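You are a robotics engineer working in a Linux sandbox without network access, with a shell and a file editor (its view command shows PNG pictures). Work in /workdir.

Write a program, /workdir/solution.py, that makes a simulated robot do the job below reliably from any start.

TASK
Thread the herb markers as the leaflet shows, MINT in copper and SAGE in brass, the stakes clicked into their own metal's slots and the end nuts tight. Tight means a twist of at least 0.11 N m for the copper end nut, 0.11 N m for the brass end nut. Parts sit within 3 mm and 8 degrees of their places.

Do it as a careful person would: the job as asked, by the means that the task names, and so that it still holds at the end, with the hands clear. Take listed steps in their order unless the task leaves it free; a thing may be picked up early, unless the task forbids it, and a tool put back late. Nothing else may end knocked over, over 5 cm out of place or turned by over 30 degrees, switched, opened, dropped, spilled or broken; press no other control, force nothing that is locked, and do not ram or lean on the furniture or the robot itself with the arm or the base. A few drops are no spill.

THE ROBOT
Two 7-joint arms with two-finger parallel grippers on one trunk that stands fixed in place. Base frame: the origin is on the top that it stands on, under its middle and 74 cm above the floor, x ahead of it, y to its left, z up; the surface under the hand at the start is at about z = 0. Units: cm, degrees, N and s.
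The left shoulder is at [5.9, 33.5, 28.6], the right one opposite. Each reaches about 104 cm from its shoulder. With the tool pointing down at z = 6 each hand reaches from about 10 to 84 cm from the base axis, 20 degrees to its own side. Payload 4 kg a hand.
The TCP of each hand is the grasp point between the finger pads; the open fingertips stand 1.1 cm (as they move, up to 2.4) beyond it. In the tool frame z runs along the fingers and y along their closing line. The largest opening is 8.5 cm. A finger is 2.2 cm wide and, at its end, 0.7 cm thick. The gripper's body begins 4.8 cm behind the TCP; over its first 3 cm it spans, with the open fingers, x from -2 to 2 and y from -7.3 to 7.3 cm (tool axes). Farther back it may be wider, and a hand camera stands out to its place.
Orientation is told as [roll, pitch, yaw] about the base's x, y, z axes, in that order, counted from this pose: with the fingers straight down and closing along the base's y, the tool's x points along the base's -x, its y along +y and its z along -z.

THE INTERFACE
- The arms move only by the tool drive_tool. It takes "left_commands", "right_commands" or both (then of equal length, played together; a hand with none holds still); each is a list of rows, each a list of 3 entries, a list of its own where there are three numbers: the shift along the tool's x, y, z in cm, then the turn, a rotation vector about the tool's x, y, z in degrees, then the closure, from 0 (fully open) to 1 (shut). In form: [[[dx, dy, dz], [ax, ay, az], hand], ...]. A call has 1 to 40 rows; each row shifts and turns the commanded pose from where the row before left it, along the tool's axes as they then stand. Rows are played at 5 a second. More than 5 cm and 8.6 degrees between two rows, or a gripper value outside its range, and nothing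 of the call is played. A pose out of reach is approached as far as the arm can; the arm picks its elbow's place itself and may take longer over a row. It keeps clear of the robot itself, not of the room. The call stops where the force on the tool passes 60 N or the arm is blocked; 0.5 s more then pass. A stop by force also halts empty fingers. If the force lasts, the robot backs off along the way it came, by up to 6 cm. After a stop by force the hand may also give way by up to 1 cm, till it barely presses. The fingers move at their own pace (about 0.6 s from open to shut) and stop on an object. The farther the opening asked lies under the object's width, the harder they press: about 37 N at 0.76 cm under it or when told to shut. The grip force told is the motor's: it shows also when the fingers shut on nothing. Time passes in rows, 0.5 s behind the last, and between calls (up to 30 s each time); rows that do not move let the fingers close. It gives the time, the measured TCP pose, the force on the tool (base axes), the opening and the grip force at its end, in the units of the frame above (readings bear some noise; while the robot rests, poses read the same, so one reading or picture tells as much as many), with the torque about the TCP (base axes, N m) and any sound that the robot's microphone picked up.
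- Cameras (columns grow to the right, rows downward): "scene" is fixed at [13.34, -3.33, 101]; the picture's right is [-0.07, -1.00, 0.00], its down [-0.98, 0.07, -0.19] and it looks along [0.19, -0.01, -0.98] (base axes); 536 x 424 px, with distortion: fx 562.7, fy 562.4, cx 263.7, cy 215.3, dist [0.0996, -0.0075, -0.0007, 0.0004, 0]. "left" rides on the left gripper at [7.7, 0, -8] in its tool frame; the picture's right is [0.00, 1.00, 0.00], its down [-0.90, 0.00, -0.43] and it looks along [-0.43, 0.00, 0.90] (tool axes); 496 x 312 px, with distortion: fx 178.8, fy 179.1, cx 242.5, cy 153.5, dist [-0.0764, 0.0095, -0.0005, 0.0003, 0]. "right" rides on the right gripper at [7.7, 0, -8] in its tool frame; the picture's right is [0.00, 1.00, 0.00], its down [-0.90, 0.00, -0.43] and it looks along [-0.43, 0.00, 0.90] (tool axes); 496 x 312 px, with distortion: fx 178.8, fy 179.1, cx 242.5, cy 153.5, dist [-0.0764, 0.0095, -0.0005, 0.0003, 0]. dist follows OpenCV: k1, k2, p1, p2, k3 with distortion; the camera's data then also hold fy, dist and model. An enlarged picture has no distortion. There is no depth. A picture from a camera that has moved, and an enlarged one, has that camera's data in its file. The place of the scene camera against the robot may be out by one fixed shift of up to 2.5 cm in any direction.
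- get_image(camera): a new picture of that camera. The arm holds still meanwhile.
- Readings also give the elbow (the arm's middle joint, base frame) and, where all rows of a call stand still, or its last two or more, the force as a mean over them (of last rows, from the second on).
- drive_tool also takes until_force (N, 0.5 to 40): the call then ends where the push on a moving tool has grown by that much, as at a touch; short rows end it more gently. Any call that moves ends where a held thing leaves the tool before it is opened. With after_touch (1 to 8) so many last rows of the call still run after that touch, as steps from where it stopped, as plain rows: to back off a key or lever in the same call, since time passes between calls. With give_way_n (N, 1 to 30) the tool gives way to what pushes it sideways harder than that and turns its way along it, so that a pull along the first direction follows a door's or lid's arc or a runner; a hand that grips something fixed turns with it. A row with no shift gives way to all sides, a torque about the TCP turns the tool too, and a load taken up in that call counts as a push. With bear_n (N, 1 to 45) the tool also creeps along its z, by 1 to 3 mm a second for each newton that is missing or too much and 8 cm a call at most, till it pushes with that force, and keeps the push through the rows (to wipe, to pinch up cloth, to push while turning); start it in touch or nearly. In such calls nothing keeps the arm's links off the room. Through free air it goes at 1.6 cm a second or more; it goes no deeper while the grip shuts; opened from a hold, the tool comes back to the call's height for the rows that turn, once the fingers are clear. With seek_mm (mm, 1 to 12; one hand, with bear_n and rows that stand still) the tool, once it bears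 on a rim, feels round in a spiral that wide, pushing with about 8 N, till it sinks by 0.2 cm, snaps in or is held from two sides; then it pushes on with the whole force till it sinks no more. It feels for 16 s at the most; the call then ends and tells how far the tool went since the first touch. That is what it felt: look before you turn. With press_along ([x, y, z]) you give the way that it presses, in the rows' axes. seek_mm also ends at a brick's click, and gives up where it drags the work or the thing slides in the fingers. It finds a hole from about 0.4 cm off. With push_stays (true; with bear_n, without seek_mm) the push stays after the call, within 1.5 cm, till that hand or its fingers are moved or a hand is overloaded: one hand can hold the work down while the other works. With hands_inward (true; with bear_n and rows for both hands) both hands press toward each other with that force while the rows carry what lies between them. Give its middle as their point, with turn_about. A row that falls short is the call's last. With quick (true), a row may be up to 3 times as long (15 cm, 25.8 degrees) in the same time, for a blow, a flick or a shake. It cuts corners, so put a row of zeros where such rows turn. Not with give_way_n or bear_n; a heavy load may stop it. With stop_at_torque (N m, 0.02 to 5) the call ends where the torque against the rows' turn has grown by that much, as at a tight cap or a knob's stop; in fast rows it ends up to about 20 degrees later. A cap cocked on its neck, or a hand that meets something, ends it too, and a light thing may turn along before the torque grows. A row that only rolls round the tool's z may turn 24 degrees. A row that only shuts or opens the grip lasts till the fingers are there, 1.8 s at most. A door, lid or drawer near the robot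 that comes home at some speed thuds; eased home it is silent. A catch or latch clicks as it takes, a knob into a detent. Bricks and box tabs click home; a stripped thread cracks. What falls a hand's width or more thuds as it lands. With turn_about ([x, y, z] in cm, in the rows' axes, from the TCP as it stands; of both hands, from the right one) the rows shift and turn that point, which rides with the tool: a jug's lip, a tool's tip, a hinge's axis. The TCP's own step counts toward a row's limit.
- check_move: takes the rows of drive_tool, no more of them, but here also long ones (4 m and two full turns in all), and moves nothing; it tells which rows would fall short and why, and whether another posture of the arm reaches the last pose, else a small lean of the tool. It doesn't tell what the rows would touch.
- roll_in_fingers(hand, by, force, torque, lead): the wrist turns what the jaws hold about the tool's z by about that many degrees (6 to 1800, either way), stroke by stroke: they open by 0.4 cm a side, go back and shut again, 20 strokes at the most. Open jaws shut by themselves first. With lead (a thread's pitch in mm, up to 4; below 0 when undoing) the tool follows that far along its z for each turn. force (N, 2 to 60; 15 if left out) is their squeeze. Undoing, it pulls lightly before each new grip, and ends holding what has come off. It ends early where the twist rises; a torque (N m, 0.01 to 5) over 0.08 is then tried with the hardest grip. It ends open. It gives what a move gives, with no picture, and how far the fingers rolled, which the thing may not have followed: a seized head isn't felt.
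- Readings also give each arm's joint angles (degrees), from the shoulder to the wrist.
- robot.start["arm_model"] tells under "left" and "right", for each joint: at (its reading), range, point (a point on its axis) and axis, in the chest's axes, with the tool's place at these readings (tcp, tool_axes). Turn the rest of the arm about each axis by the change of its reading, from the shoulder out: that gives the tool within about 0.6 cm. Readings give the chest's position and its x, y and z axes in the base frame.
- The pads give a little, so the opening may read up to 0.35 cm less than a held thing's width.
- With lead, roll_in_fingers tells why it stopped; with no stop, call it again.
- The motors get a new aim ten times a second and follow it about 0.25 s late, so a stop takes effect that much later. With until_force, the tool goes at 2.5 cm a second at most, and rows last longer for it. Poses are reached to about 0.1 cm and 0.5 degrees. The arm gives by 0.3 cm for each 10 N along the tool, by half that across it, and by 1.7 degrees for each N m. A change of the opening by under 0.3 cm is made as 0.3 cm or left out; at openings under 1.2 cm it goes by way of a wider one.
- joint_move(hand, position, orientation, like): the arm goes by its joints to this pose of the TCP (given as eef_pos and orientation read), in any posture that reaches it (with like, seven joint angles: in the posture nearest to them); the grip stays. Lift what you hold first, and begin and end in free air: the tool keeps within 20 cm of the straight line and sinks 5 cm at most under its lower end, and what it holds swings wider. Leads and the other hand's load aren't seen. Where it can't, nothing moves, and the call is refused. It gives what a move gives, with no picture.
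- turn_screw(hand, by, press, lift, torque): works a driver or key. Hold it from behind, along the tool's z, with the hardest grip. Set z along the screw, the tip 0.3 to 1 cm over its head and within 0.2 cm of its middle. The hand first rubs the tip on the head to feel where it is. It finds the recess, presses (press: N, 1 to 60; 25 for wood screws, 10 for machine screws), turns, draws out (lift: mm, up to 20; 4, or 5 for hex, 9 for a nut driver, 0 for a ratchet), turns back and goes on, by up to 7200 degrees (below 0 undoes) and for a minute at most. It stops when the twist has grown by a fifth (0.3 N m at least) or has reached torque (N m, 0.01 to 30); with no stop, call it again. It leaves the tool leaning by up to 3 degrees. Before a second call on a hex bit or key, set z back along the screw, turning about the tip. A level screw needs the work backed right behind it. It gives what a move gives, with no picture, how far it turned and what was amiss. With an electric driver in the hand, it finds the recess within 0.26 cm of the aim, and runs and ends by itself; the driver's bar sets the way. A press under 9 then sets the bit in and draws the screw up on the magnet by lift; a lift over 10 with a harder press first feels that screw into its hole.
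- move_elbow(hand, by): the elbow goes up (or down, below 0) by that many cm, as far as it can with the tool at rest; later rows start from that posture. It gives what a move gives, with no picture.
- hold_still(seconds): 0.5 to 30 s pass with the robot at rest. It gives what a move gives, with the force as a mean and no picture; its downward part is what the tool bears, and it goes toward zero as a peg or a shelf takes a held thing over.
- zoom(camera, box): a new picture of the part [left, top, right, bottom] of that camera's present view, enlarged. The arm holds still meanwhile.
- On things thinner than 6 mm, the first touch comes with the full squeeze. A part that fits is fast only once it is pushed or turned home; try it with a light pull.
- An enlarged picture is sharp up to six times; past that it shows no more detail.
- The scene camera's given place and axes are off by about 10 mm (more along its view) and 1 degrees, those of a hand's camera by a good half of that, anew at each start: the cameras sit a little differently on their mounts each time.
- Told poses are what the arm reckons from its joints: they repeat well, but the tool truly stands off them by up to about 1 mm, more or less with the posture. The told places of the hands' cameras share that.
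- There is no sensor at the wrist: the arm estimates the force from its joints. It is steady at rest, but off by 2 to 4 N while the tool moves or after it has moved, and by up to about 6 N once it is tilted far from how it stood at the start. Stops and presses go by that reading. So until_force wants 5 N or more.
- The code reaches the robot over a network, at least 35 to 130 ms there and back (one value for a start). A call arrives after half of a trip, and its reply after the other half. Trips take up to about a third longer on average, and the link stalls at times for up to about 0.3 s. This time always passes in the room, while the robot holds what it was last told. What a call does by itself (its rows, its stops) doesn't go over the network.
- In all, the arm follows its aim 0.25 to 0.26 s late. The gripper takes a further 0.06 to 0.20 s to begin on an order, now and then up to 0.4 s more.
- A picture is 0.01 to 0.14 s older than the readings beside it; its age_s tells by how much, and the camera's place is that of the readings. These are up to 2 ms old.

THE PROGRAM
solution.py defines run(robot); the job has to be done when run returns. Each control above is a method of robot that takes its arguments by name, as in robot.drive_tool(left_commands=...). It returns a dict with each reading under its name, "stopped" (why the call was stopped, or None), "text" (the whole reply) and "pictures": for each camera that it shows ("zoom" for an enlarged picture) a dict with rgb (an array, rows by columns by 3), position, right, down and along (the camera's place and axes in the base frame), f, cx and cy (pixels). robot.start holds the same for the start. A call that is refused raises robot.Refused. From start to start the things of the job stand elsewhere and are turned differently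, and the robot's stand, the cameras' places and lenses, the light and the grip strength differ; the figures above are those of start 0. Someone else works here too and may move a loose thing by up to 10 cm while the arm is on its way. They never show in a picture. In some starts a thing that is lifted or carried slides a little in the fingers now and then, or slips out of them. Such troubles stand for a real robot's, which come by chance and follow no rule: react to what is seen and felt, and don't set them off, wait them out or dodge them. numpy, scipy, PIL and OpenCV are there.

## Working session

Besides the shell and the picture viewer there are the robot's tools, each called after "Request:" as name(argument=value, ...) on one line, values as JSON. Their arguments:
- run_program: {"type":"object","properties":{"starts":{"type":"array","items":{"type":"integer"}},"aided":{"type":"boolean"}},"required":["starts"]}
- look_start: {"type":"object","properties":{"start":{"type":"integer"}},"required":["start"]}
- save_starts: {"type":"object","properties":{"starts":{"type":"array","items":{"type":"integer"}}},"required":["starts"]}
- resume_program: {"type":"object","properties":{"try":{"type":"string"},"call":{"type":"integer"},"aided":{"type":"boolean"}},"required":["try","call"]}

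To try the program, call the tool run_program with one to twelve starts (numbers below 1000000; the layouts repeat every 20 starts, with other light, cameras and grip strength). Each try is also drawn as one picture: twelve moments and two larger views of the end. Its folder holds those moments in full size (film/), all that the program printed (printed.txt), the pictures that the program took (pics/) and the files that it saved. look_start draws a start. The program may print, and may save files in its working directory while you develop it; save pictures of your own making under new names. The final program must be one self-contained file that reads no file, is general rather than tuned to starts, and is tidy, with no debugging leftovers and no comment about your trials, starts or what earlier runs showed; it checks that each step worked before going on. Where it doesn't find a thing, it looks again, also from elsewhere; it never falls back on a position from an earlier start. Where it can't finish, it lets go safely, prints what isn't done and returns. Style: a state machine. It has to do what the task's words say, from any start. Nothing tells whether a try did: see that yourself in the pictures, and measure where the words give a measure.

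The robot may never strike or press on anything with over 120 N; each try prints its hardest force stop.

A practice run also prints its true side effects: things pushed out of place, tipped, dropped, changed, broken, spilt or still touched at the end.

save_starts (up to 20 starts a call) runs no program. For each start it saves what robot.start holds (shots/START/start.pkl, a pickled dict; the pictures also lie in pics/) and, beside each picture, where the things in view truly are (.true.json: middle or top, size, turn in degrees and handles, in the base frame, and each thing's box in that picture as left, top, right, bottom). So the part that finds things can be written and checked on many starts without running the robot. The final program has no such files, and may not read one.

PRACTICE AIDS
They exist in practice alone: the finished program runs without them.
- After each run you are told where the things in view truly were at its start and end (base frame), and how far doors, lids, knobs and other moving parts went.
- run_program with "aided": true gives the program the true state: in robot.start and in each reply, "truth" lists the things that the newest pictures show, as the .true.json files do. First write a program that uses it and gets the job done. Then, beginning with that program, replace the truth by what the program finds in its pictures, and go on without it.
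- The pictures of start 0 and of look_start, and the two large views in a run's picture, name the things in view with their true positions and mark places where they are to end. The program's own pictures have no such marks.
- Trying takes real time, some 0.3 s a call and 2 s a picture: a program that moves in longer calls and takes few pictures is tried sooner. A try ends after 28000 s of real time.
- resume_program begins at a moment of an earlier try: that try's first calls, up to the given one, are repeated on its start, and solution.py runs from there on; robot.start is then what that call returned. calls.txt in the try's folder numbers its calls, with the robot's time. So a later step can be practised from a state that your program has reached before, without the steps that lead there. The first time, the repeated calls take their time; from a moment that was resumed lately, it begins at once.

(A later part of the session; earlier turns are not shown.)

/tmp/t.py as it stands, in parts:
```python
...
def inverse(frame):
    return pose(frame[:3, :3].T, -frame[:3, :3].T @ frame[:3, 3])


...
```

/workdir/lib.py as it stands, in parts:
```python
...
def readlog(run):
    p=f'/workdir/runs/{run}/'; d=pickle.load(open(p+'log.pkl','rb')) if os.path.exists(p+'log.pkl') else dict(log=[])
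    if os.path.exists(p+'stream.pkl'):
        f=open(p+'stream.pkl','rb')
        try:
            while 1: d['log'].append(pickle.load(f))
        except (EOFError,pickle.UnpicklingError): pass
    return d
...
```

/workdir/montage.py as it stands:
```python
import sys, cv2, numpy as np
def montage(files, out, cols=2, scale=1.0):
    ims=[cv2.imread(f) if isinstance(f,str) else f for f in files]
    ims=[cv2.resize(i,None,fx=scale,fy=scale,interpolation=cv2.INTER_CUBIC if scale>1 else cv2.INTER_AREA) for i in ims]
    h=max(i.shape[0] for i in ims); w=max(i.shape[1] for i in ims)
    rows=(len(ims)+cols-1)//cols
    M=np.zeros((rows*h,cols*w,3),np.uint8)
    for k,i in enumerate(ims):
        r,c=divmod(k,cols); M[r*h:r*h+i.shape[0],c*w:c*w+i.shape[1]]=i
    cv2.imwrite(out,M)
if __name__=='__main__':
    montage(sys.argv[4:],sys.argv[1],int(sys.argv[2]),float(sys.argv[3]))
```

View /workdir/v/m.png

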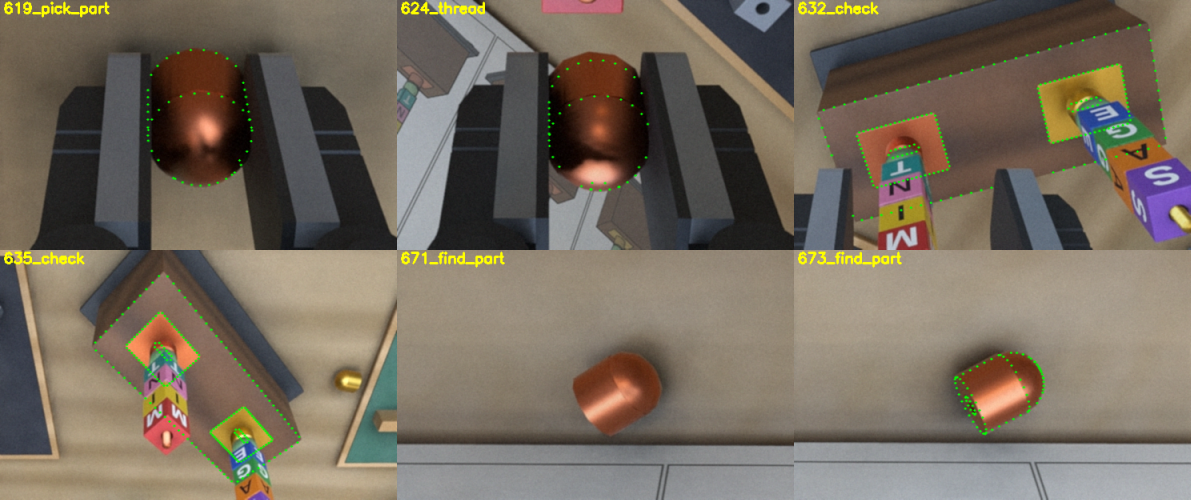

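```bash
cd /workdir && cat dev/j_parts.py
```

```text
# ---------------------------------------------------------------- telling the small parts apart

def oval(half_x, half_y, first, last):
    angles = np.radians(np.linspace(first, last, 15))
    return [*zip(half_x * np.cos(angles), half_y * np.sin(angles))]


STROKES = {
    "M": [[(-.45, -.45), (-.42, .45), (0, -.45), (.42, .45), (.45, -.45)]],
    "I": [[(0, -.45), (0, .45)]],
    "N": [[(-.35, -.45), (-.34, .45), (.34, -.45), (.35, .45)]],
    "T": [[(-.37, .44), (.37, .44)], [(0, .44), (0, -.45)]],
    "S": [[(.31, .3), (.2, .43), (0, .46), (-.21, .41), (-.3, .25), (-.21, .1), (.25, -.04), (.35, -.22), (.26, -.4),
           (0, -.46), (-.24, -.41), (-.35, -.28)]],
    "A": [[(-.41, -.45), (0, .47), (.41, -.45)], [(-.27, -.17), (.27, -.17)]],
    "G": [oval(.41, .45, 40, 320) + [(.42, -.28), (.42, -.05), (.1, -.05)]],
    "E": [[(.33, .44), (-.32, .44), (-.32, -.44), (.36, -.44)], [(-.32, 0), (.3, 0)]],
    "O": [oval(.42, .45, 0, 360)],
    "R": [[(-.38, -.45), (-.38, .44), (.1, .44), (.28, .37), (.33, .2), (.27, .04), (.1, -.04), (-.38, -.04)],
          [(.08, -.04), (.36, -.45)]],
    "hole": [oval(.2, .2, 0, 360), [(-.1, 0), (.1, 0)]],
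}
DARK_MARKS = ("I", "N", "A", "O", "hole")
FACE_STEPS = np.linspace(-0.77, 0.77, 18)
FACES = [(X, Z), (Y, Z), (-X, Z), (-Y, Z), (Z, X), (-Z, X)]
FACE_POINTS = np.array([0.9 * out + grid(-FACE_STEPS, FACE_STEPS) @ [up, np.cross(up, out)] for out, up in FACES])
UPENDINGS = [swing(Z, out).round() for out, _ in FACES]
SHADINGS = unit(np.vstack([np.ones(len(FACE_STEPS) ** 2), grid(FACE_STEPS, FACE_STEPS).T]))


def unshaded(values):
    """Values at a face's sample points, less their mean and their even slope."""
    return values - SHADINGS.T @ (SHADINGS @ values)


def pattern(mark, blur):
    """The brightness that a mark gives a face at its sample points."""
    lines = [np.int32(np.round(100 + np.array(line) * (100, -100))) for line in STROKES[mark]]
    canvas = np.float32(cv2.polylines(np.zeros((201, 201), np.uint8), lines, False, 255, 19))
    ink = sample(cv2.GaussianBlur(canvas, (0, 0), 100 * blur), 100 + 100 * grid(FACE_STEPS, FACE_STEPS)[:, ::-1])
    return unit(unshaded(ink)) * (-1 if mark in DARK_MARKS else 1)


PATTERNS = {mark: pattern(mark, 0.06) for mark in STROKES}
OUTSIDE_HOLE = np.interp(np.linalg.norm(grid(FACE_STEPS, FACE_STEPS), axis=1), (0.3, 0.45), (0.4, 1))


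def faces_seen(frame, views):
    """Each view with a face of the cube that it shows, and that face's share of all that is shown."""
    rows = []
    for view, (k, (out, _)) in itertools.product(views, enumerate(FACES)):
        facing = unit(carry(inverse(frame), view.place) - 0.9 * out) @ out
        if facing > 0.17 and view.shows(carry(frame, FACE_POINTS[k, ::5])).mean() > 0.8:
            rows.append((view, k, np.sqrt(facing)))
    return [(view, k, weight / sum(row[2] for row in rows)) for view, k, weight in rows]


def face_misses(frames, faces, letter):
    """For each pose of a lettered cube, what its marks leave unexplained in the colours of its faces."""
    rows = []
    for view, k, weight in faces:
        colours = unshaded(view.colours(FACE_POINTS[k] @ frames[:, :3, :3].transpose(0, 2, 1) + frames[:, None, :3, 3]))
        colours /= np.sqrt((colours ** 2).sum(axis=(1, 2), keepdims=True) + 500)
        mark = PATTERNS[letter if k < 4 else "hole"]
        ink = unit(np.maximum(mark @ colours, 0) + 1e-6)
        heed = np.sqrt(weight / 2) * (1 if k < 4 else OUTSIDE_HOLE[:, None])
        rows.append((heed * (colours - mark[:, None] * ink[:, None])).reshape(len(frames), -1))
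    return np.hstack(rows) if rows else np.ones((len(frames), 1))


def align_cube(frame, views, letter, moves, rounds):
    """Moves a cube by the given small moves till its marks lie on the pictures'; gives its pose and match."""
    faces = faces_seen(frame, views)
    probes = np.vstack([np.zeros(len(moves)), np.eye(len(moves)), -np.eye(len(moves))])

    def moved(amounts):
        steps, frames = amounts @ moves, np.tile(frame, (len(amounts), 1, 1))
        frames[:, :3, :3] = Rotation.from_rotvec(steps[:, 3:], degrees=True).as_matrix() @ frame[:3, :3]
        frames[:, :3, 3] += steps[:, :3]
        return frames

    for _ in range(rounds):
        misses = face_misses(moved(probes), faces, letter)
        slopes = np.subtract(*np.split(misses[1:], 2)) / 2
        step = np.linalg.solve(slopes @ slopes.T + 2e-4 * np.eye(len(moves)), -slopes @ misses[0])
        frames = moved(np.outer((0, 0.5, 1, 2, 4), step))
        matches = 1 - (face_misses(frames, faces, letter) ** 2).sum(axis=1)
        frame = frames[matches.argmax()]
        if matches.max() - matches[0] < 3e-4:
            break
    return frame, float(matches.max())


def letter_match(letter, frame, view):
    """How well the sides of an upright cube show a letter."""
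    sides = [face for face in faces_seen(frame, [shrunk(view, frame[:3, 3], 3.0, 0.04)]) if face[1] < 4]
    return 1 - (face_misses(frame[None], sides, letter) ** 2).sum() / max(sum(face[2] for face in sides), 1e-6)


def read_cube(views, seeds, tint, moves):
    """The kind, pose and match of the cube that fits best in marks and colour, from poses of its bare outline."""
    found = []
    for seed in seeds:
        seen = tint_at(views, seed[:3, 3])
        for kind in sorted(CUBES.values(), key=lambda kind: kind.unlike(seen))[:3]:
            handicap = 0.025 * kind.unlike(seen) + 0.25 * min(np.linalg.norm(seen - tint), 0.5)
            found += [(handicap, kind, seed @ pose(upending), 0) for upending in UPENDINGS]
    for keep, rounds in ((len(found), 2), (8, 4), (3, 10)):
        found = [(handicap, kind, *align_cube(frame, views, kind.letter, moves, rounds))
                 for handicap, kind, frame, _ in found[:keep]]
        found.sort(key=lambda row: row[0] - row[3] - 0.01 * row[2][2, 2])
    return found[0][1:]


def tint_of(rgb):
    """A colour as a point whose angle is its hue and whose distance from nought is its strength."""
    red, green, blue = np.log(np.asarray(rgb) + 6)
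    return np.array([red - (green + blue) / 2, 0.866 * (green - blue)])


def tint_at(views, point):
    discs = [shrunk(view, point, 0.7, 0.07).rgb for view in views]
    band = np.abs(np.hypot(*(np.indices(discs[0].shape[:2]) - len(discs[0]) // 2)) - 7.5) < 2
    return tint_of(np.median(np.vstack([disc[band] for disc in discs]), axis=0))


class Kind:
    """A sort of small part. Its frame lies in its middle, with z up its hole.

    Its tint may vary by the spread, along and across its hue; glass takes on colour from what lies under it.
    """

    SIZES = {CUBE: (0.9, 0.9, 0.2), GLASS: (0.6, 0.92, 0.3), NUT: (0.9, 0.84, 0.6)}

    def __init__(self, name, shape, hue, strength, letter=None):
        self.name, self.shape, self.hue, self.strength, self.letter = name, shape, hue, strength, letter
        self.half, self.radius, self.hold = self.SIZES[shape]
        self.reversible = shape is GLASS or letter in ("I", "N", "O")
        self.spread = (0.16, 0.14) if shape is GLASS else (0.08 + 0.22 * strength, 0.07 + 0.05 * strength)

    def unlike(self, tint):
        return float(np.linalg.norm((turn(Z, -self.hue)[:2, :2] @ tint - (self.strength, 0)) / self.spread))

    def depth(self, up):
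        """How far the part reaches below its middle, with the way up given in its own axes."""
        up = np.abs(up)
        if self.letter:
            return self.half * up.sum(axis=-1)
        return self.half * up[..., 2] + self.radius * np.hypot(up[..., 0], up[..., 1])

    def righted(self, frame, up):
        """The frame, turned over if the part looks the same both ways and its z then comes nearer to up."""
        return frame @ pose(turn(X, 180)) if self.reversible and frame[:3, 2] @ up < 0 else frame


CUBES = {letter: Kind(f"{letter} bead", CUBE, hue, strength, letter) for letter, hue, strength in (
    ("M", 0, 0.73), ("A", 35, 0.93), ("I", 54, 1.0), ("G", 131, 0.53), ("T", 179, 0.84), ("E", 217, 0.75),
    ("S", 271, 0.54), ("N", 323, 0.34), ("O", 0, 0.0), ("R", 217, 0.1))}
GLASS_BEAD = Kind("glass bead", GLASS, 127, 0.26)
NUTS = {"copper": Kind("copper end nut", NUT, 25, 0.7), "brass": Kind("brass end nut", NUT, 50, 0.83)}
KINDS = [*CUBES.values(), GLASS_BEAD, *NUTS.values()]


def tiltings(tilts, step):
    """Rotations that tip z by each of the angles in all directions, about a step apart."""
    return [turn(turn(Z, side) @ X, tilt) for tilt in tilts
            for side in np.linspace(0, 360, max(int(360 * np.sin(np.radians(tilt)) / step), 1), endpoint=False)]


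LEVEL_CUBES = list(turn(Z, np.arange(0, 90, 4.5)))
TIPPED_CUBES = [tip @ spin for tip in tiltings((22, 33, 44), 11) for spin in turn(Z, np.arange(0, 90, 10.0))]
LYING_ROUNDS, TIPPED_ROUNDS = tiltings([90], 10), tiltings((25, 35, 45, 60), 10)
FREE_MOVES = np.diag([0.03, 0.03, 0.05, 2, 2, 2])
LEVEL_MOVES = FREE_MOVES[[0, 1, 2, 5]]
CUBE_MATCH, ROUND_MATCH, OUTLINE_MATCH = 0.78, 0.37, 0.42


def recognise(views, point, tint, floors):
    """The kind and pose of the part near a point and whether it lies level, or None if there is no such thing.

    Floors are the heights of what it may lie on; where there are several, it may lean from one on to another.
    """
    kinds = sorted(KINDS, key=lambda kind: kind.unlike(tint))[:3]
    small = [shrunk(view, point, 3.0, 0.04) for view in views]

    def seeds(shape, rotations, rise, level, most):
        return [seed for floor in (floors if level else floors[:1]) for seed in search_plane(
            shape, views, point[:2] - 2.8, point[:2] + 2.8, floor + rise, rotations, 0.06, most, 0.2)]

    def cube(level):
        starts = (seeds(PLAIN_CUBE, LEVEL_CUBES, 0.85, True, 3)
                  if level else seeds(PLAIN_CUBE, TIPPED_CUBES, 1.2, False, 6))
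        kind, frame, match = read_cube(small, starts, tint, LEVEL_MOVES if level else FREE_MOVES)
        return match - CUBE_MATCH - 0.03 * (not level), kind, frame, level

    def round_part(level):
        found, freedom = [], (0.3, 0.3, 0.15, 0.01, 0.01, 8) if level else (0.3, 0.3, 0.15, 8, 8, 8)
        for sorts in ([GLASS_BEAD], [*NUTS.values()]):
            shape, half, radius = sorts[0].shape, sorts[0].half, sorts[0].radius
            starts = (seeds(shape, [np.eye(3)], half, True, 2) + seeds(shape, LYING_ROUNDS, radius, True, 2)
                      if level else seeds(shape, TIPPED_ROUNDS, half + 0.35, False, 4))
            frame, match = best_fit(shape, starts, views, freedom, (0.1, 0.07, 0.05, 0.04), np.eye(3))
            found += [(match - 0.07 * kind.unlike(tint_at(views, frame[:3, 3])), kind, frame) for kind in sorts]
        match, kind, frame = max(found, key=lambda row: row[0])
        return match - ROUND_MATCH - 0.1 * (not level), kind, frame, level

    for reader in [cube] + [round_part] * any(not kind.letter for kind in kinds):
        found = reader(True)
        if len(floors) > 1 or found[0] < 0.05:
            found = max(found, reader(False), key=lambda row: row[0])
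        if found[0] > 0 and found[1].unlike(tint_at(views, found[2][:3, 3])) < 3.5:
            return found[1:]
    return None


def follow(kind, frame, view):
    """The part's pose, if the view shows it close to a pose and at the same height."""
    shifts, turns = np.arange(-0.5, 0.51, 0.05), np.arange(-6, 7, 3) if kind.letter else [0]
    steps = grid(shifts, shifts, [0], [0], [0], turns)
    found = search_steps(kind.shape, [frame], view, steps, pose(place=frame[:3, 3]))
    found, share = fit(kind.shape, found, [view], (0.1, 0.1, 0.02, 0.01, 0.01, 3), (0.08, 0.05, 0.04), np.eye(3))
    return found if share > 0.35 and kind.unlike(tint_at([view], found[:3, 3])) < 6 else None


def in_fingers(kind, frame, view, leeway):
    """The pose of a held part. Unless it seems to have shifted by over the leeway, it is taken not to have slid."""
    axes = view.tool[:3, :3]
    steady, steady_share = fit(kind.shape, frame, [view], (0.2, 0.04, 0.01, 0.01, 0.01, 0.01),
                               (0.15, 0.1, 0.06, 0.04, 0.03), axes)
    steps = grid(np.arange(-0.96, 1, 0.04), [0], np.arange(-0.9, 1, 0.1), [0], np.arange(-30, 33, 5), [0])
    seed = search_steps(kind.shape, [frame], view, steps, pose(axes, frame[:3, 3]), 2.6, 0.03)
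    sight = unit(seed[:3, 3] - view.place)
    slid, share = best_fit(kind.shape, [shifted(seed, far * sight) for far in (-0.6, -0.3, 0, 0.3, 0.6)], [view],
                           (0.2, 0.04, 0.2, 0.5, 3, 0.5), (0.06, 0.04, 0.03), axes)
    if max(share, steady_share) < 0.35:
        return None
    still = np.linalg.norm((steady - frame)[:3, 3]) < leeway
    alike = np.linalg.norm(np.cross((slid - steady)[:3, 3], sight)) < 0.08 and turn_between(slid, steady) < 8
    return steady if (still and alike) or steady_share > share - (0.2 if still else -0.02) else slid


# ---------------------------------------------------------------- the stakes

ON_RAILS = 2.8
STAKE_ENDS = np.outer((-BLADE, ROD_TIP), Z)
STAKE_LINE = np.linspace(STAKE_ENDS[0] + 0.4 * Z, STAKE_ENDS[1] - 0.4 * Z, 33)


def in_metal(view, metal, point):
    """The same view, showing only what is thin and has the colour of a metal."""
    red, green, blue = np.moveaxis(np.log(view.smooth + 6), -1, 0)
    brush = np.ones((int(2.6 * view.scale(point)),) * 2, np.uint8)
    ruddy, golden = (cv2.morphologyEx(np.maximum(warmth, max(np.median(warmth), wood)), cv2.MORPH_TOPHAT, brush)
                     for warmth, wood in ((red - green, 0.13), (green - blue, 0.2)))
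    own = ruddy - 0.4 * golden if metal == "copper" else golden - 0.7 * ruddy
    tinted = copy.copy(view)
    tinted.rgb = tinted.smooth = np.dstack([255 * np.clip((own - 0.04) / 0.12, 0, 1)] * 3)
    return tinted


def metal_share(frame, tinted):
    """How much of a lying stake's length has the metal's colour."""
    points = carry(frame, STAKE_LINE)[:, None] + np.outer((-0.2, 0, 0.2), unit(np.cross(frame[:3, 2], Z)))
    return float((tinted.colours(points)[..., 0] * tinted.shows(points)).max(axis=1).mean() / 255)


def lying(yaws, slopes):
    """Rotations of a lying stake, with its blade flat or on edge."""
    return [turn(Z, yaw) @ turn(Y, slope) @ np.column_stack([Y, Z, X]) @ turn(Z, spin)
            for yaw, slope, spin in itertools.product(yaws, slopes, (0, 75))]


def stake_in(view, metal, low, high, height):
    """The rough pose of a stake that lies in an overview, or None."""
    tinted = in_metal(view, metal, np.append((low + high) / 2, height))
    seed = search_plane(STAKE, [view, tinted], low, high, height, lying(range(0, 360, 3), [0]), 0.17)[0]
    frame = fit(STAKE, seed, [view, tinted], (0.5, 0.5, 0.5, 0.01, 0.01, 3), (0.3, 0.2), np.eye(3))[0]
    return frame if metal_share(frame, tinted) > 0.5 else None


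def rolled(frame, views):
    """A stake's pose with the blade rolled as the views show it, and the share of its outline that fits."""
    found = [fit(STAKE, frame @ pose(turn(Z, spin)), views, (0.1, 0.1, 0.1, 1, 1, 10), (0.1, 0.06, 0.04))
             for spin in range(-80, 81, 20)]
    return max(found, key=lambda pair: pair[1] - 0.02 * (turn_between(pair[0], frame) > 10))


def locate_stake(metal, guess, views):
    """The exact pose of a lying stake from close views, or None."""
    middle, tinted = guess[:2, 3], [in_metal(view, metal, guess[:3, 3]) for view in views]
    rotations = lying(heading(guess[:3, 2]) + grid((0, 180), np.arange(-6, 7, 2)).sum(axis=1), range(-14, 15, 7))
    seeds = [seed for height in (0.9, 1.8, ON_RAILS)
             for seed in search_plane(STAKE, views + tinted, middle - 12, middle + 12, height, rotations, 0.13, 2)]
    frame = best_fit(STAKE, seeds, views + tinted, (0.5, 1, 0.5, 6, 3, 15), (0.3, 0.2, 0.1, 0.06))[0]
    frame, share = rolled(frame, views)
    return frame if share > 0.4 and max(metal_share(frame, view) for view in tinted) > 0.5 else None


def offered_stake(frame, giver_view, taker_view):
    """The pose of a stake that is held by its collar, as both hands' cameras see it, or None."""
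    collar, axes, views = carry(frame, Z * COLLAR / 2), giver_view.tool[:3, :3], [giver_view, taker_view]
    shifts = np.arange(-0.8, 0.81, 0.1)
    steps = grid(shifts, [0], shifts, [0], np.arange(-20, 20.1, 0.5), [0])
    seed = search_steps(STAKE, [frame], taker_view, steps, pose(axes, collar), 8.0, 0.06)
    found = best_fit(STAKE, [frame, seed], views, (0.3, 0.3, 0.3, 4, 4, 4), (0.2, 0.1, 0.06, 0.04), about=collar)[0]
    found, share = rolled(found, views)
    return found if share > 0.35 else None


def hanging_stake(frame, view):
    """The pose of a stake that is held by its rod, or None. It may have slid, swung and rolled between the pads."""
    steps = grid([0], [0], np.arange(-0.6, 1.6, 0.1), [0], np.arange(-15, 15.1, 0.25), [0])
    pads = view.tool @ pose(place=0.5 * Z)
    freedom, pivot = (0.001, 0.02, 0.1, 0.5, 3, 4), (pads[:3, :3], pads[:3, 3])
    seeds = [frame, search_steps(STAKE, [frame], view, steps, pads, 4.5)]
    swung = best_fit(STAKE, seeds, [view], freedom, (0.06, 0.04, 0.03, 0.02), *pivot)[0]
    seeds = [swung @ pose(turn(Z, spin)) for spin in range(-32, 33, 4)]
    found, share = best_fit(STAKE, seeds, [view], freedom, (0.04, 0.03, 0.02), *pivot)
    return found if share > 0.35 else None


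def on_axis(kind, frame, view):
    """The pose of a part on its rod or a stake (no kind) in its slot, if it is seen at or just above a pose."""
    shape, turns = (kind.shape, np.arange(-45, 45, 3) if kind.letter else [0]) if kind else (STAKE, [0])
    shifts = (-0.05, 0, 0.05)
    seed = search_steps(shape, [frame], view, grid(shifts, shifts, np.arange(-0.1, 0.8, 0.1), [0], [0], turns), frame)
    found, share = best_fit(shape, [seed, frame], [view], (0.03, 0.03, 0.1, 0.5, 0.5, 3), (0.08, 0.05, 0.04))
    if kind and kind.letter:
        return found if share > OUTLINE_MATCH and letter_match(kind.letter, found, view) > 0.7 else None
    return found if share > OUTLINE_MATCH else None
```

```bash
cd /workdir && cat dev/e_fit.py dev/g_shapes.py; cat lib.py | head -70
```

```text
# ---------------------------------------------------------------- fitting outlines to pictures

def crease(a, b, face, other=None, step=0.2):
    """Rows of point, direction and the two faces' normals along a straight edge."""
    a, b = np.array(a, float), np.array(b, float)
    count = max(int(np.linalg.norm(b - a) / step), 1)
    points = a + np.outer((np.arange(count) + 0.7) / (count + 0.4), b - a)
    return np.hstack([points, np.tile([*unit(b - a), *face, *(face if other is None else other)], (count, 1))])


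def rectangle(half_x, half_y, z=0.0, middle=(0, 0), step=0.2):
    corners = np.array([(1, 1, 0), (-1, 1, 0), (-1, -1, 0), (1, -1, 0)]) * (half_x, half_y, 0) + (*middle, z)
    return np.vstack([crease(corners[i - 1], corners[i], Z, step=step) for i in range(4)])


def ring(radius, z, face, other=None, count=20):
    """A round edge about the z axis; the faces' normals are given as outward and upward parts."""
    out = turn(Z, (np.arange(count) + 0.5) * 360 / count) @ X
    normals = [out * n[0] + Z * n[1] for n in (face, face if other is None else other)]
    return np.hstack([out * radius + Z * z, np.cross(Z, out), *normals])


def lathe(profile, count=28):
    """Points and normals of the smooth skin that a profile of radius and height sweeps about z, foot first."""
    profile = np.array(profile, float)
    slope = unit(np.gradient(profile, axis=0))
    out = (turn(Z, np.linspace(0, 360, count + 1)) @ X)[None]
    points = out * profile[:, None, :1] + Z * profile[:, None, 1:]
    return np.concatenate([points, out * slope[:, None, 1:] - Z * slope[:, None, :1]], axis=-1)


class Shape:
    """The edges and smooth skins of a thing, and the blocks of it that may hide them."""

    def __init__(self, edges, skins=(), screens=()):
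        self.edges, self.skins, self.screens = np.vstack(edges), skins, screens

    def outline(self, eye):
        """The points and directions of the lines that show from a place in the thing's own axes."""
        e = self.edges
        rays = unit(eye - e[:, :3])
        rows = [e[np.maximum((rays * e[:, 6:9]).sum(axis=1), (rays * e[:, 9:]).sum(axis=1)) > 0.12, :6]]
        for skin in self.skins:
            facing = ((eye - skin[..., :3]) * skin[..., 3:]).sum(axis=-1)
            for a, b in ((np.s_[:-1], np.s_[1:]), (np.s_[:, :-1], np.s_[:, 1:])):
                cross = facing[a] * facing[b] < 0
                share = (facing[a][cross] / (facing[a][cross] - facing[b][cross]))[:, None]
                limb = skin[a][cross] * (1 - share) + skin[b][cross] * share
                rows.append(np.hstack([limb[:, :3], unit(np.cross(limb[:, 3:], eye - limb[:, :3]))]))
        rows = np.vstack(rows)
        for screen in self.screens:
            rows = rows[~screen.hides(eye, rows[:, :3])]
        return rows[:, :3], rows[:, 3:]

    def drawn(self, frame, view):
        """The outline's points that the view shows, with their pixels and their normals in the picture."""
        points, along = self.outline(carry(inverse(frame), view.place))
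        shown = view.shows(carry(frame, points))
        points, along = points[shown], along[shown]
        at = view.project(carry(frame, points))
        tangents = unit(view.project(carry(frame, points + 0.01 * along)) - at)
        return points, at, tangents[:, ::-1] * (1, -1)


BINS = 12


def edge_maps(view):
    """For each direction, how clearly an edge crosses it at each pixel, from 0 to 1."""
    image = cv2.GaussianBlur(view.rgb, (0, 0), 0.7)
    dx, dy = (cv2.Sobel(image, cv2.CV_32F, *order) / 8 for order in ((1, 0), (0, 1)))
    xx, yy, xy = (dx * dx).sum(axis=2), (dy * dy).sum(axis=2), (dx * dy).sum(axis=2)
    total = xx + yy + 1e-6
    faint = 2.5 * np.sqrt(np.median(total)) + 0.04 * cv2.GaussianBlur(image.max(axis=2), (0, 0), 3) + 0.5
    seen = ndimage.binary_erosion(view.seen, iterations=2)
    clear = total / (total + faint ** 2) * seen
    angles = np.arange(BINS) * np.pi / BINS
    return np.stack([clear * (((c * c * xx + 2 * c * s * xy + s * s * yy) / total) ** 3 - 0.25)
                     for c, s in zip(np.cos(angles), np.sin(angles))]).astype(np.float32) / 0.75


def bins_of(normals):
    return np.round(np.arctan2(normals[:, 1], normals[:, 0]) * BINS / np.pi).astype(int) % BINS


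def search_plane(shape, views, low, high, height, rotations, cm_per_pixel, most=1, apart=3.0):
    """The likeliest poses of a thing whose origin lies in a patch of a level plane, best first."""
    scores = 0
    for view in views:
        above = from_above(view, low, high, height, cm_per_pixel)
        (columns, rows), (u0, v0) = above.size, above.size // 2
        maps = np.pad(edge_maps(above), ((0, 0), (v0, v0), (u0, u0)))
        layers = np.zeros((len(rotations), rows, columns), np.float32)
        for rotation, layer in zip(rotations, layers):
            _, at, normals = shape.drawn(pose(rotation, above.plane[v0, u0]), above)
            for (u, v), k in zip(np.round(at).astype(int), bins_of(normals)):
                layer += maps[k, v:v + rows, u:u + columns] / len(at)
        scores = scores + layers
    found = []
    for _ in range(most):
        k, v, u = np.unravel_index(scores.argmax(), scores.shape)
        found.append(pose(rotations[k], above.plane[v, u]))
        near = np.linalg.norm(above.plane - above.plane[v, u], axis=-1) < apart
        for rotation, layer in zip(rotations, scores):
            if np.trace(rotation.T @ rotations[k]) > 2.96:
                layer[near] = -1
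    return found


def search_steps(shape, frames, view, steps, pivot, size=2.4, cm_per_pixel=0.04):
    """The best pose that one of the steps along a pivot's axes (a shift, then a turn) makes of one of the frames."""
    turns = pivot[:3, :3] @ Rotation.from_rotvec(steps[:, 3:], degrees=True).as_matrix()
    places, shown = carry(pivot, steps[:, :3]), shape.drawn(frames[0], view)[0]
    small = shrunk(view, carry(frames[0], shown.mean(axis=0) if len(shown) else np.zeros(3)), size, cm_per_pixel)
    maps = edge_maps(small)
    scores = np.tile(-0.02 * (steps ** 2 / np.maximum(steps ** 2, 1e-9).max(axis=0)).sum(axis=1), (len(frames), 1))
    for frame, row in zip(frames, scores):
        points, _, normals = shape.drawn(frame, small)
        for point, k in zip(carry(inverse(pivot) @ frame, points), bins_of(normals)):
            u, v = np.clip(np.round(small.project(places + turns @ point)), 0, small.size - 1).astype(int).T
            row += maps[k, v, u] / len(points)
    k, best = np.unravel_index(scores.argmax(), scores.shape)
    return pose(turns[best], places[best]) @ inverse(pivot) @ frames[k]


def edges_near(shape, frame, view, reach):
    """For each outline point, the edge in the picture within so many pixels across it."""
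    points, at, normals = shape.drawn(frame, view)
    if not len(points):
        return points, normals, np.zeros(0), np.zeros(0), np.zeros(0)
    steps = np.arange(-np.ceil(reach) - 2, np.ceil(reach) + 2.1, 0.5)
    lines = at[:, None] + steps[:, None] * normals[:, None]
    beside = (normals[:, ::-1] * (1, -1))[:, None] * np.clip(0.035 * view.scale(frame[:3, 3]), 1, 3)
    profile = sum(sample(view.smooth, lines + k * beside) for k in (-1, -0.5, 0, 0.5, 1)) / 5
    slope, steps = np.linalg.norm(profile[:, 4:] - profile[:, :-4], axis=-1) / 2, steps[2:-2]
    peaks = (slope[:, 1:-1] >= slope[:, :-2]) & (slope[:, 1:-1] > slope[:, 2:])
    faint = 1.5 + 0.02 * profile.max(axis=-1).mean(axis=1)
    merit = peaks * np.sqrt(slope[:, 1:-1]) * np.exp(-(steps[1:-1] / reach) ** 2)
    rows, k = np.arange(len(points)), merit.argmax(axis=1) + 1
    before, top, after = slope[rows, k - 1], slope[rows, k], slope[rows, k + 1]
    offsets = steps[k] + 0.25 * (before - after) / np.minimum(before - 2 * top + after, -1e-6)
    clear = top ** 2 / (top ** 2 + faint ** 2) * peaks.any(axis=1)
    return points, normals, (at * normals).sum(axis=1) + offsets, clear, offsets


def fit(shape, frame, views, freedom, reaches=(0.15, 0.1, 0.06, 0.04), axes=None, about=None, eye=None):
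    """Moves a pose till the outline lies on the edges in all views, looking ever less far (in cm) for them.

    Freedom is how far it may be off along the axes and about a point (its own, if none are given).
    With an eye, that camera's error is found as well. Gives the pose and the share of the outline that fits.
    """
    pivot = pose(frame[:3, :3] if axes is None else axes, frame[:3, 3] if about is None else about)
    own, first_error = inverse(pivot) @ frame, np.eye(4) if eye is None else eye.error
    spread = np.concatenate([freedom, [0.8, 0.8, 0.8, 1, 1, 1] if eye else []])
    spread = spread * np.resize([1, 1, 1] + [np.pi / 180] * 3, len(spread))
    state = np.zeros(len(spread))

    def placed(values):
        if eye:
            eye.error = first_error @ nudge(values[6:])
        return pivot @ nudge(values[:6]) @ own

    for reach in reaches:
        pixels = [max(reach * view.scale(frame[:3, 3]), 2.0) for view in views]
        found = [edges_near(shape, placed(state), view, px) for view, px in zip(views, pixels)]
        trust = np.concatenate([f[3] * min(1.0, 40 / max(len(f[3]), 1)) for f in found])
        widths = np.concatenate([np.full(len(f[3]), px / 3) for f, px in zip(found, pixels)])

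        def misses(values):
            at = placed(values)
            return np.concatenate([(view.project(carry(at, points)) * normals).sum(axis=1) - edges
                                   for view, (points, normals, edges, *_) in zip(views, found)])

        slopes = np.column_stack([(misses(state + 1e-4 * e) - misses(state)) / 1e-4 for e in np.eye(len(state))])
        for _ in range(4):
            miss = misses(state)
            weighted = slopes.T * trust / (1 + (miss / widths) ** 2) ** 2 / widths ** 2
            state = state - np.linalg.solve(weighted @ slopes + np.diag(spread ** -2.0),
                                            weighted @ miss + state / spread ** 2)
    frame = placed(state)
    return frame, float(np.mean([agreement(shape, frame, view) for view in views]))


def best_fit(shape, seeds, *arguments, **options):
    return max((fit(shape, seed, *arguments, **options) for seed in seeds), key=lambda pair: pair[1])


def agreement(shape, frame, view, within=0.025):
    """The share of the outline that has an edge on it."""
    pixels = max(within * view.scale(frame[:3, 3]), 1.0)
    clear, offsets = edges_near(shape, frame, view, 2.5 * pixels)[3:]
    return float((clear * np.exp(-(offsets / pixels) ** 2 / 2)).sum() / max(len(clear), 8))


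# ---------------------------------------------------------------- the things of the kit

WORDS = {"copper": "MINT", "brass": "SAGE"}
JIG_TOP, SLOT_OFFSET = 7.4, 4.5
BLADE, COLLAR, ROD_TIP = 6.2, 1.2, 10.4
COLLAR_WIDTH, ROD_WIDTH = 1.8, 0.48


def jig_shape():
    """The top of the jig; x runs along the slots."""
    edges = [rectangle(7.985, 3.18, step=0.53)]
    for side, half in itertools.product((1, -1), ((1.977, 1.576), (0.77, 0.2))):
        edges.append(rectangle(*half, middle=(side * SLOT_OFFSET, 0), step=0.23))
    return Shape(edges)


def stake_shape():
    """From the collar's underside, z runs up the rod and x across the blade."""
    width, thick = 0.68, 0.12
    out, end = turn(Y, np.linspace(90, 270, 21)) @ Z, (width - BLADE) * Z
    edges = [ring(0.89, COLLAR - 0.12, (1, 0), (0.7, 0.7)), ring(0.78, COLLAR, (0, 1))]
    for face in (Y, -Y):
        edges += [crease(width * side + thick * face - 0.1 * Z, width * side + thick * face + end, face, side, 0.37)
                  for side in (X, -X)]
        edges.append(np.hstack([end + thick * face + width * out, np.cross(Y, out), np.tile(face, (len(out), 1)), out]))
    collar, arc = [(0.6, 0), (0.78, 0), (0.86, 0.03), (0.89, 0.13), (0.89, 0.45)], np.radians([0, 25, 50, 75, 89])
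    skins = [lathe(collar + [(0.89, 0.75), (0.89, COLLAR - 0.12)]),
             lathe([(0.24, z) for z in np.linspace(COLLAR + 0.5, ROD_TIP - 0.5, 18)]),
             lathe(np.column_stack([0.25 * np.cos(arc), ROD_TIP - 0.25 + 0.25 * np.sin(arc)]), 8),
             np.array([np.hstack([end + y * Y + width * out, out]) for y in np.linspace(-0.07, 0.07, 8)])]
    return Shape(edges, skins, [Block.between((-0.6, -0.6, 0.08), (0.6, 0.6, 1.0))])


def cube_shape(holes):
    edges = [ring(0.31, side * 0.9, (0, side), count=12) for side in holes]
    for a, b in itertools.combinations(np.vstack([np.eye(3), -np.eye(3)]), 2):
        if a @ b == 0:
            along = 0.8 * np.cross(a, b)
            edges.append(crease(0.88 * (a + b) - along, 0.88 * (a + b) + along, a, b, 0.22))
    return Shape(edges)


def glass_shape():
    heights = np.linspace(-1, 1, 7)
    edges = [edge for side in (1, -1) for edge in (ring(0.715, side * 0.62, (0, side), (0.87, 0.5 * side), 24),
                                                   ring(0.3, side * 0.62, (0, side), count=14))]
    return Shape(edges, [lathe(np.column_stack([0.925 - 0.16 * heights ** 2, 0.62 * heights]))])


def nut_shape():
    arc = np.radians(np.linspace(20, 88, 7))
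    skins = [lathe([(0.81, z) for z in np.linspace(-0.9, 0.24, 7)]),
             lathe(np.column_stack([0.77 * np.cos(arc), 0.28 + 0.645 * np.sin(arc)]))]
    edges = [ring(0.82, -0.9, (0, -1), (1, 0), 24), ring(0.81, 0.24, (1, 0), (0.6, 0.8), 24),
             ring(0.26, -0.9, (0, -1), count=12)]
    return Shape(edges, skins, [Block.between((-0.55, -0.55, -0.8), (0.55, 0.55, 0.55))])


JIG, STAKE, GLASS, NUT = jig_shape(), stake_shape(), glass_shape(), nut_shape()
CUBE, PLAIN_CUBE = cube_shape((1, -1)), cube_shape(())
# offline helpers (dev only)
import glob, pickle, os
for f in sorted(glob.glob('/workdir/dev/[a-w]_*.py')): exec(compile(open(f).read(),f,'exec'))
from montage import montage
np.set_printoptions(precision=2,suppress=True,linewidth=170)
def bgr(a): return np.ascontiguousarray(np.clip(a,0,255).astype(np.uint8)[...,::-1])
def ortho(v,x0,x1,y0,y1,z=0,res=.25):
    xs=np.arange(x1,x0,-res); ys=np.arange(y1,y0,-res); P=grid(xs,ys,[z]).reshape(len(xs),len(ys),3)
    im=bgr(v.colours(P,v.rgb)); at=v.project(P); loc=carry(inverse(v.frame),P)
    im[~((at>=0)&(at<v.size)).all(-1)|(loc[...,2]<.35*np.linalg.norm(loc,axis=-1))]=0
    for x in range(int(np.ceil(x0/10))*10,int(x1),10): cv2.line(im,(0,int((x1-x)/res)),(8,int((x1-x)/res)),(0,0,255)); cv2.putText(im,str(x),(8,int((x1-x)/res)+3),0,.35,(0,0,255))
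    for y in range(int(np.ceil(y0/10))*10,int(y1),10): cv2.line(im,(int((y1-y)/res),im.shape[0]-1),(int((y1-y)/res),im.shape[0]-30),(0,0,255)); cv2.putText(im,str(y),(int((y1-y)/res)+1,im.shape[0]-3),0,.35,(0,0,255))
    return im
def load(path):
    d=pickle.load(open(path,'rb')); eyes={h:Eye(next((inverse(l['tool'])@camera_pose(l['pic']) for l in d['log'] if l['hand']==h),np.eye(4))) for h in HANDS}; d['eyes']=eyes; d['views']={}
    for l in d['log']:
        v=View(l['pic'],eyes[l['hand']],l['tool'],[s.moved(l['tool']) for s in hand_screens(l['gap'])]); v.hand=l['hand']; v.tag=l['tag']; v.gap=l['gap']
        d['views'].setdefault(l['tag'],[]).append(v)
    return d
def overlay(v,shape,frame,col=(0,255,0),im=None,k=1):
    if im is None: im=cv2.resize(bgr(v.rgb),None,fx=k,fy=k,interpolation=cv2.INTER_CUBIC)
    _,at,n=shape.drawn(frame,v)
    for p in at: cv2.circle(im,tuple(np.round(((p+.5)*k-.5)*16).astype(int)),14,col,-1,cv2.LINE_AA,4)
    return im
def crop(v,im,P,half,k=1,out=200):
    c=(v.project(np.array(P))+.5)*k-.5; h=half*v.scale(P)*k; s=out/(2*h)
    return cv2.warpAffine(im,np.array([[s,0,out/2-c[0]*s],[0,s,out/2-c[1]*s]]),(out,out),flags=cv2.INTER_AREA)
def dims(make,p0,items,iters=3,reach=.06,names=None):
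    """items: (frame, views, freedom, eye). alternates pose fits with a joint linear step on the dimensions."""
    p=np.array(p0,float)
    for it in range(iters):
        S=make(p); H=np.eye(len(p))*10; g=np.zeros(len(p)); q=[]
        for item in items:
            fr,views,free,eye=item
            fr,a=fit(S,fr,views,free,(reach,reach*.7),eye=eye); item[0]=fr; q.append(a); Js=[];rs=[];ws=[]
            for v in views:
                px=max(reach*v.scale(fr[:3,3]),2); pts,n,t,c,off=edges_near(S,fr,v,px)
                if len(pts)<5: continue
                f=lambda P,F=fr:(v.project(carry(F,P))*n).sum(1); base=f(pts); cols=[]; e=carry(inverse(fr),v.place); P0=S.outline(e)[0]
                idx=[np.argmin(np.linalg.norm(P0-x,axis=1)) for x in pts]
                for k in range(len(p)):
                    P1=make(p+1e-5*np.eye(len(p))[k]).outline(e)[0]
                    cols.append((f(P1[idx])-base)/1e-5 if len(P1)==len(P0) else base*0)
                cols+=[(f(pts,fr@nudge(1e-5*e6))-base)/1e-5 for e6 in np.eye(6)]
                if eye:
                    e0=eye.error
                    for e6 in np.eye(6): eye.error=e0@nudge(1e-5*e6); cols.append((f(pts)-base)/1e-5)
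                    eye.error=e0
                Js.append(np.column_stack(cols)); rs.append(off); ws.append(c/(1+(off/(px/2))**2)**2)
            J=np.vstack(Js); r=np.concatenate(rs); w=np.concatenate(ws); A=(J.T*w)@J; b=(J.T*w)@r; n_=len(p)
            sp=np.array(list(free)+([.8,.8,.8,1,1,1] if eye else []))*np.resize([1,1,1]+[np.pi/180]*3,J.shape[1]-n_)
            Bi=np.linalg.inv(A[n_:,n_:]+np.diag(sp**-2.)); H+=A[:n_,:n_]-A[:n_,n_:]@Bi@A[n_:,:n_]; g+=b[:n_]-A[:n_,n_:]@Bi@b[n_:]
        p=p+np.linalg.solve(H,g); print(np.array2string(p,precision=3),'agree',np.round(np.mean(q),2),np.round(np.min(q),2))
    return p
def loadall(ss=(0,1,3,4,5,6,7,8,9)):
    E=pickle.load(open('/workdir/data/eyes.pkl','rb')); D={}
    for s in ss:
        D[s]=load(f'/workdir/data/{s}.pkl')
        for h in HANDS: D[s]['eyes'][h].error=E[s][h]
    return D

def start_views(s,d):
    st=pickle.load(open(f'/workdir/shots/{s}/start.pkl','rb')); out=[]
    st=d['start']
    for h in HANDS:
        T=pose(Rotation.from_euler("xyz",st[h+"_orientation"],degrees=True).as_matrix()@DOWN,st[h+"_eef_pos"])
        out.append(View(st['pictures'][h],d['eyes'][h],T,[b.moved(T) for b in hand_screens(8.5)]))
    return out
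def parts_of(d): return {k:t for k,t in d['truth'].items() if ('bead' in k or 'glass' in k or 'nut' in k) and 'board' not in k}
def readlog(run):
```

```bash
cd /workdir && sed -n 70,100p lib.py; ls runs | tr '\n' ' '; cat dev/d_view.py | sed -n 1,101p; free -g; nproc; df -h /workdir | tail -1
```

```text
def readlog(run):
    p=f'/workdir/runs/{run}/'; d=pickle.load(open(p+'log.pkl','rb')) if os.path.exists(p+'log.pkl') else dict(log=[])
    if os.path.exists(p+'stream.pkl'):
        f=open(p+'stream.pkl','rb')
        try:
            while 1: d['log'].append(pickle.load(f))
        except (EOFError,pickle.UnpicklingError): pass
    return d
def runlog(run,only=None):
    d=readlog(run); V={}
    for l in d['log']:
        if only is not None and l['n'] not in only: continue
        e=Eye(l['mount']); e.error=l['eye']; v=View(l['pic'],e,l['tool'],[s.moved(l['tool']) for s in hand_screens(l['gap'])]); v.hand=l['hand']; v.log=l; V[l['n']]=v
    return V,d
def tf(F): return f'{F[:3,3]} z{F[:3,2]} head {heading(F[:3,0]):.1f}'
def delta(F,F2): d=inverse(F)@F2; return np.r_[d[:3,3],np.degrees(Rotation.from_matrix(d[:3,:3]).as_rotvec())]
002_start0 003_start3 004_start3 005_start3 006_start3 007_start0 007_start1 007_start2 007_start4 007_start5 007_start6 007_start7 007_start8 007_start9 008_start0 008_start3 009_start0 009_start3 010_start0 010_start3 011_start3 012_start3 013_start3 014_start3 015_start3 016_start3 017_start0 017_start3 017_start4 018_start3 019_start0 019_start3 019_start4 019_start6 020_start0 020_start1 020_start2 020_start3 020_start5 020_start6 020_start7 020_start8 020_start9 021_start0 021_start20 021_start21 021_start22 021_start24 021_start25 021_start26 021_start29 021_start8 022_start0 022_start21 022_start22 022_start24 022_start25 022_start26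 022_start43 022_start47 022_start49 023_start60 023_start61 023_start62 023_start63 023_start64 023_start65 023_start66 023_start67 023_start68 024_start60 024_start61 024_start62 024_start63 024_start64 024_start65 024_start67 024_start68 024_start69 025_start62 026_start64 027_start66 028_start80 028_start81 028_start82 028_start83 028_start84 028_start85 028_start87 028_start88 029_start100 029_start101 029_start102 029_start103 029_start104 029_start105 029_start106 029_start107 029_start109 030_start10 030_start11 030_start12 030_start13 030_start14 031_start15 031_start16 031_start17 031_start18 031_start19 032_start19 033_start19 034_start19 035_start30 035_start31 035_start32 035_start33 035_start35 035_start36 035_start37 035_start38 035_start39 036_start34 036_start40 036_start41 036_start42 036_start44 036_start45 036_start46 036_start48 036_start51 

# ---------------------------------------------------------------- pictures

def camera_pose(picture):
    return pose(np.column_stack([picture[k] for k in ("right", "down", "along")]), picture["position"])


class Eye:
    """A camera's mount: the place in the tool frame that the robot tells, and how far it truly sits off that."""

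    def __init__(self, mount=np.eye(4)):
        self.mount, self.error = mount, np.eye(4)


class View:
    """A picture with its camera, the pose of the tool that bears it, and the blocks that hide things in it."""

    def __init__(self, picture, eye, tool, screens=()):
        self.rgb = np.asarray(picture["rgb"], np.float32)
        self.smooth = cv2.GaussianBlur(self.rgb, (0, 0), 0.8)
        self.size = np.array(self.rgb.shape[1::-1])
        self.focal = np.array([picture["f"], picture.get("fy", picture["f"])], float)
        self.centre = np.array([picture["cx"], picture["cy"]], float)
        self.lens = np.array(picture.get("dist", np.zeros(5)), float)
        self.eye, self.tool, self.told, self.screens = eye, tool, tool @ eye.mount, list(screens)

    @property
    def frame(self):
        return self.told @ self.eye.error

    @property
    def place(self):
        return self.frame[:3, 3]

    def pixels(self, local):
        """Where points given in the camera's own axes fall in the picture."""
        flat = local[..., :2] / np.maximum(local[..., 2:], 1e-3)
        if self.lens.any():
            k1, k2, p1, p2, k3 = self.lens
            x, y = flat[..., 0], flat[..., 1]
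            r2 = x * x + y * y
            flat = flat * (1 + r2 * (k1 + r2 * (k2 + r2 * k3)))[..., None] + np.stack(
                [2 * p1 * x * y + p2 * (r2 + 2 * x * x), p1 * (r2 + 2 * y * y) + 2 * p2 * x * y], axis=-1)
        return flat * self.focal + self.centre

    def project(self, points):
        return self.pixels(carry(inverse(self.frame), points))

    def scale(self, point):
        """Pixels to a cm at a point."""
        return self.focal[0] / max(carry(inverse(self.frame), point)[2], 1.0)

    def frames(self, points):
        at = self.project(points)
        return ((at >= 1) & (at <= self.size - 2)).all(axis=-1)

    def shows(self, points):
        shown = self.frames(points)
        for screen in self.screens:
            shown &= ~screen.hides(self.place, points)
        return shown

    def colours(self, points, image=None):
        return sample(self.smooth if image is None else image, self.project(points))


def sample(image, at):
    """The image's values at an array of pixel places."""
    rows = np.clip(at, -1e4, 1e4).astype(np.float32).reshape(-1, at.shape[-2], 2)
    values = cv2.remap(image, rows, None, cv2.INTER_LINEAR, borderMode=cv2.BORDER_REPLICATE)
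    return values.reshape(at.shape[:-1] + image.shape[2:])


def from_above(view, low, high, height, cm_per_pixel):
    """The same picture as the camera would have taken it looking straight down on a patch of a level plane."""
    xs, ys = np.arange(high[0], low[0], -cm_per_pixel), np.arange(high[1], low[1], -cm_per_pixel)
    plane = grid(xs, ys, [height]).reshape(len(xs), len(ys), 3)
    blur = 0.45 * cm_per_pixel * view.scale(plane.mean(axis=(0, 1)))
    source = cv2.GaussianBlur(view.rgb, (0, 0), blur) if blur > 0.5 else view.rgb
    x, y, z = view.place
    picture = {"rgb": view.colours(plane, source), "f": (z - height) / cm_per_pixel,
               "cx": (high[1] - y) / cm_per_pixel, "cy": (high[0] - x) / cm_per_pixel}
    out = View(picture, Eye(), pose(np.column_stack([-Y, -X, -Z]), view.place))
    out.plane, out.seen = plane, view.shows(plane)
    return out


def shrunk(view, point, half, cm_per_pixel):
    """A small square picture round a point, taken as if the camera faced it."""
    count = int(half / cm_per_pixel)
    far = np.linalg.norm(point - view.place)
    axes = swing(view.frame[:3, 2], point - view.place) @ view.frame[:3, :3]
    steps = np.arange(-count, count + 1) * cm_per_pixel
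    plane = (point + grid(steps, steps) @ axes[:, 1::-1].T).reshape(len(steps), len(steps), 3)
    blur = 0.45 * cm_per_pixel * view.scale(point)
    source = cv2.GaussianBlur(view.rgb, (0, 0), blur) if blur > 0.5 else view.rgb
    picture = {"rgb": view.colours(plane, source), "f": far / cm_per_pixel, "cx": count, "cy": count}
    out = View(picture, Eye(), pose(axes, view.place), view.screens)
    out.seen = view.frames(plane)
    return out
               total        used        free      shared  buff/cache   available
Mem:               3           0           3           0           0           3
Swap:              0           0           0
2
/dev/vda        252G   13G   69G  16% /
```

```bash
cd /workdir && cat > mkhand.py <<'EOF'
# collect in-hand pictures: data/hand.pkl rows (run, n, state, kindname, prior held, result held, log entry)
from lib import *
import re
rows=[]
for run in sorted(os.listdir('runs')):
    if int(run[:3])<28 or not os.path.exists(f'runs/{run}/stream.pkl') or not os.path.exists(f'runs/{run}/trace.txt'): continue
    want={}; n=0; st=''; kind=''
    for l in open(f'runs/{run}/trace.txt'):
        m=re.match(r'== (\w+) after #\d+ t=\d+ : ?(.*)',l)
        if m: st=m[1]; kind=m[2].split(' on ')[0]
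        m=re.match(r'  #(\d+) zoom',l)
        if m: n=int(m[1])
        if 'in_fingers: agree' in l: want[n]=(st,kind)
    prior=None
    for l in readlog(run)['log']:
        if l['n'] in want and l.get('drawn'):
            st,kind=want[l['n']]; held=inverse(l['tool'])@l['drawn'][0][1]
            if st=='PICK_PART': prior=None; first=l
            if prior is not None and 'bead' in kind and 'glass' not in kind and len(rows)%3: pass
            import cv2
            l=dict(l); l['pic']=dict(l['pic']); l['pic']['rgb']=cv2.imencode('.png',l['pic']['rgb'])[1]; l.pop('truth',None)
            rows.append((run,l['n'],st,kind,prior,held,l)); prior=held
pickle.dump(rows,open('data/hand.pkl','wb')); print(len(rows))
EOF
time python3 mkhand.py; ls -la data/hand.pkl
```

```text
1163
-rw-r--r-- 1 agent agent 223281712 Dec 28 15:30 data/hand.pkl
real	0m12.613s
user	0m8.575s
sys	0m3.011s
```

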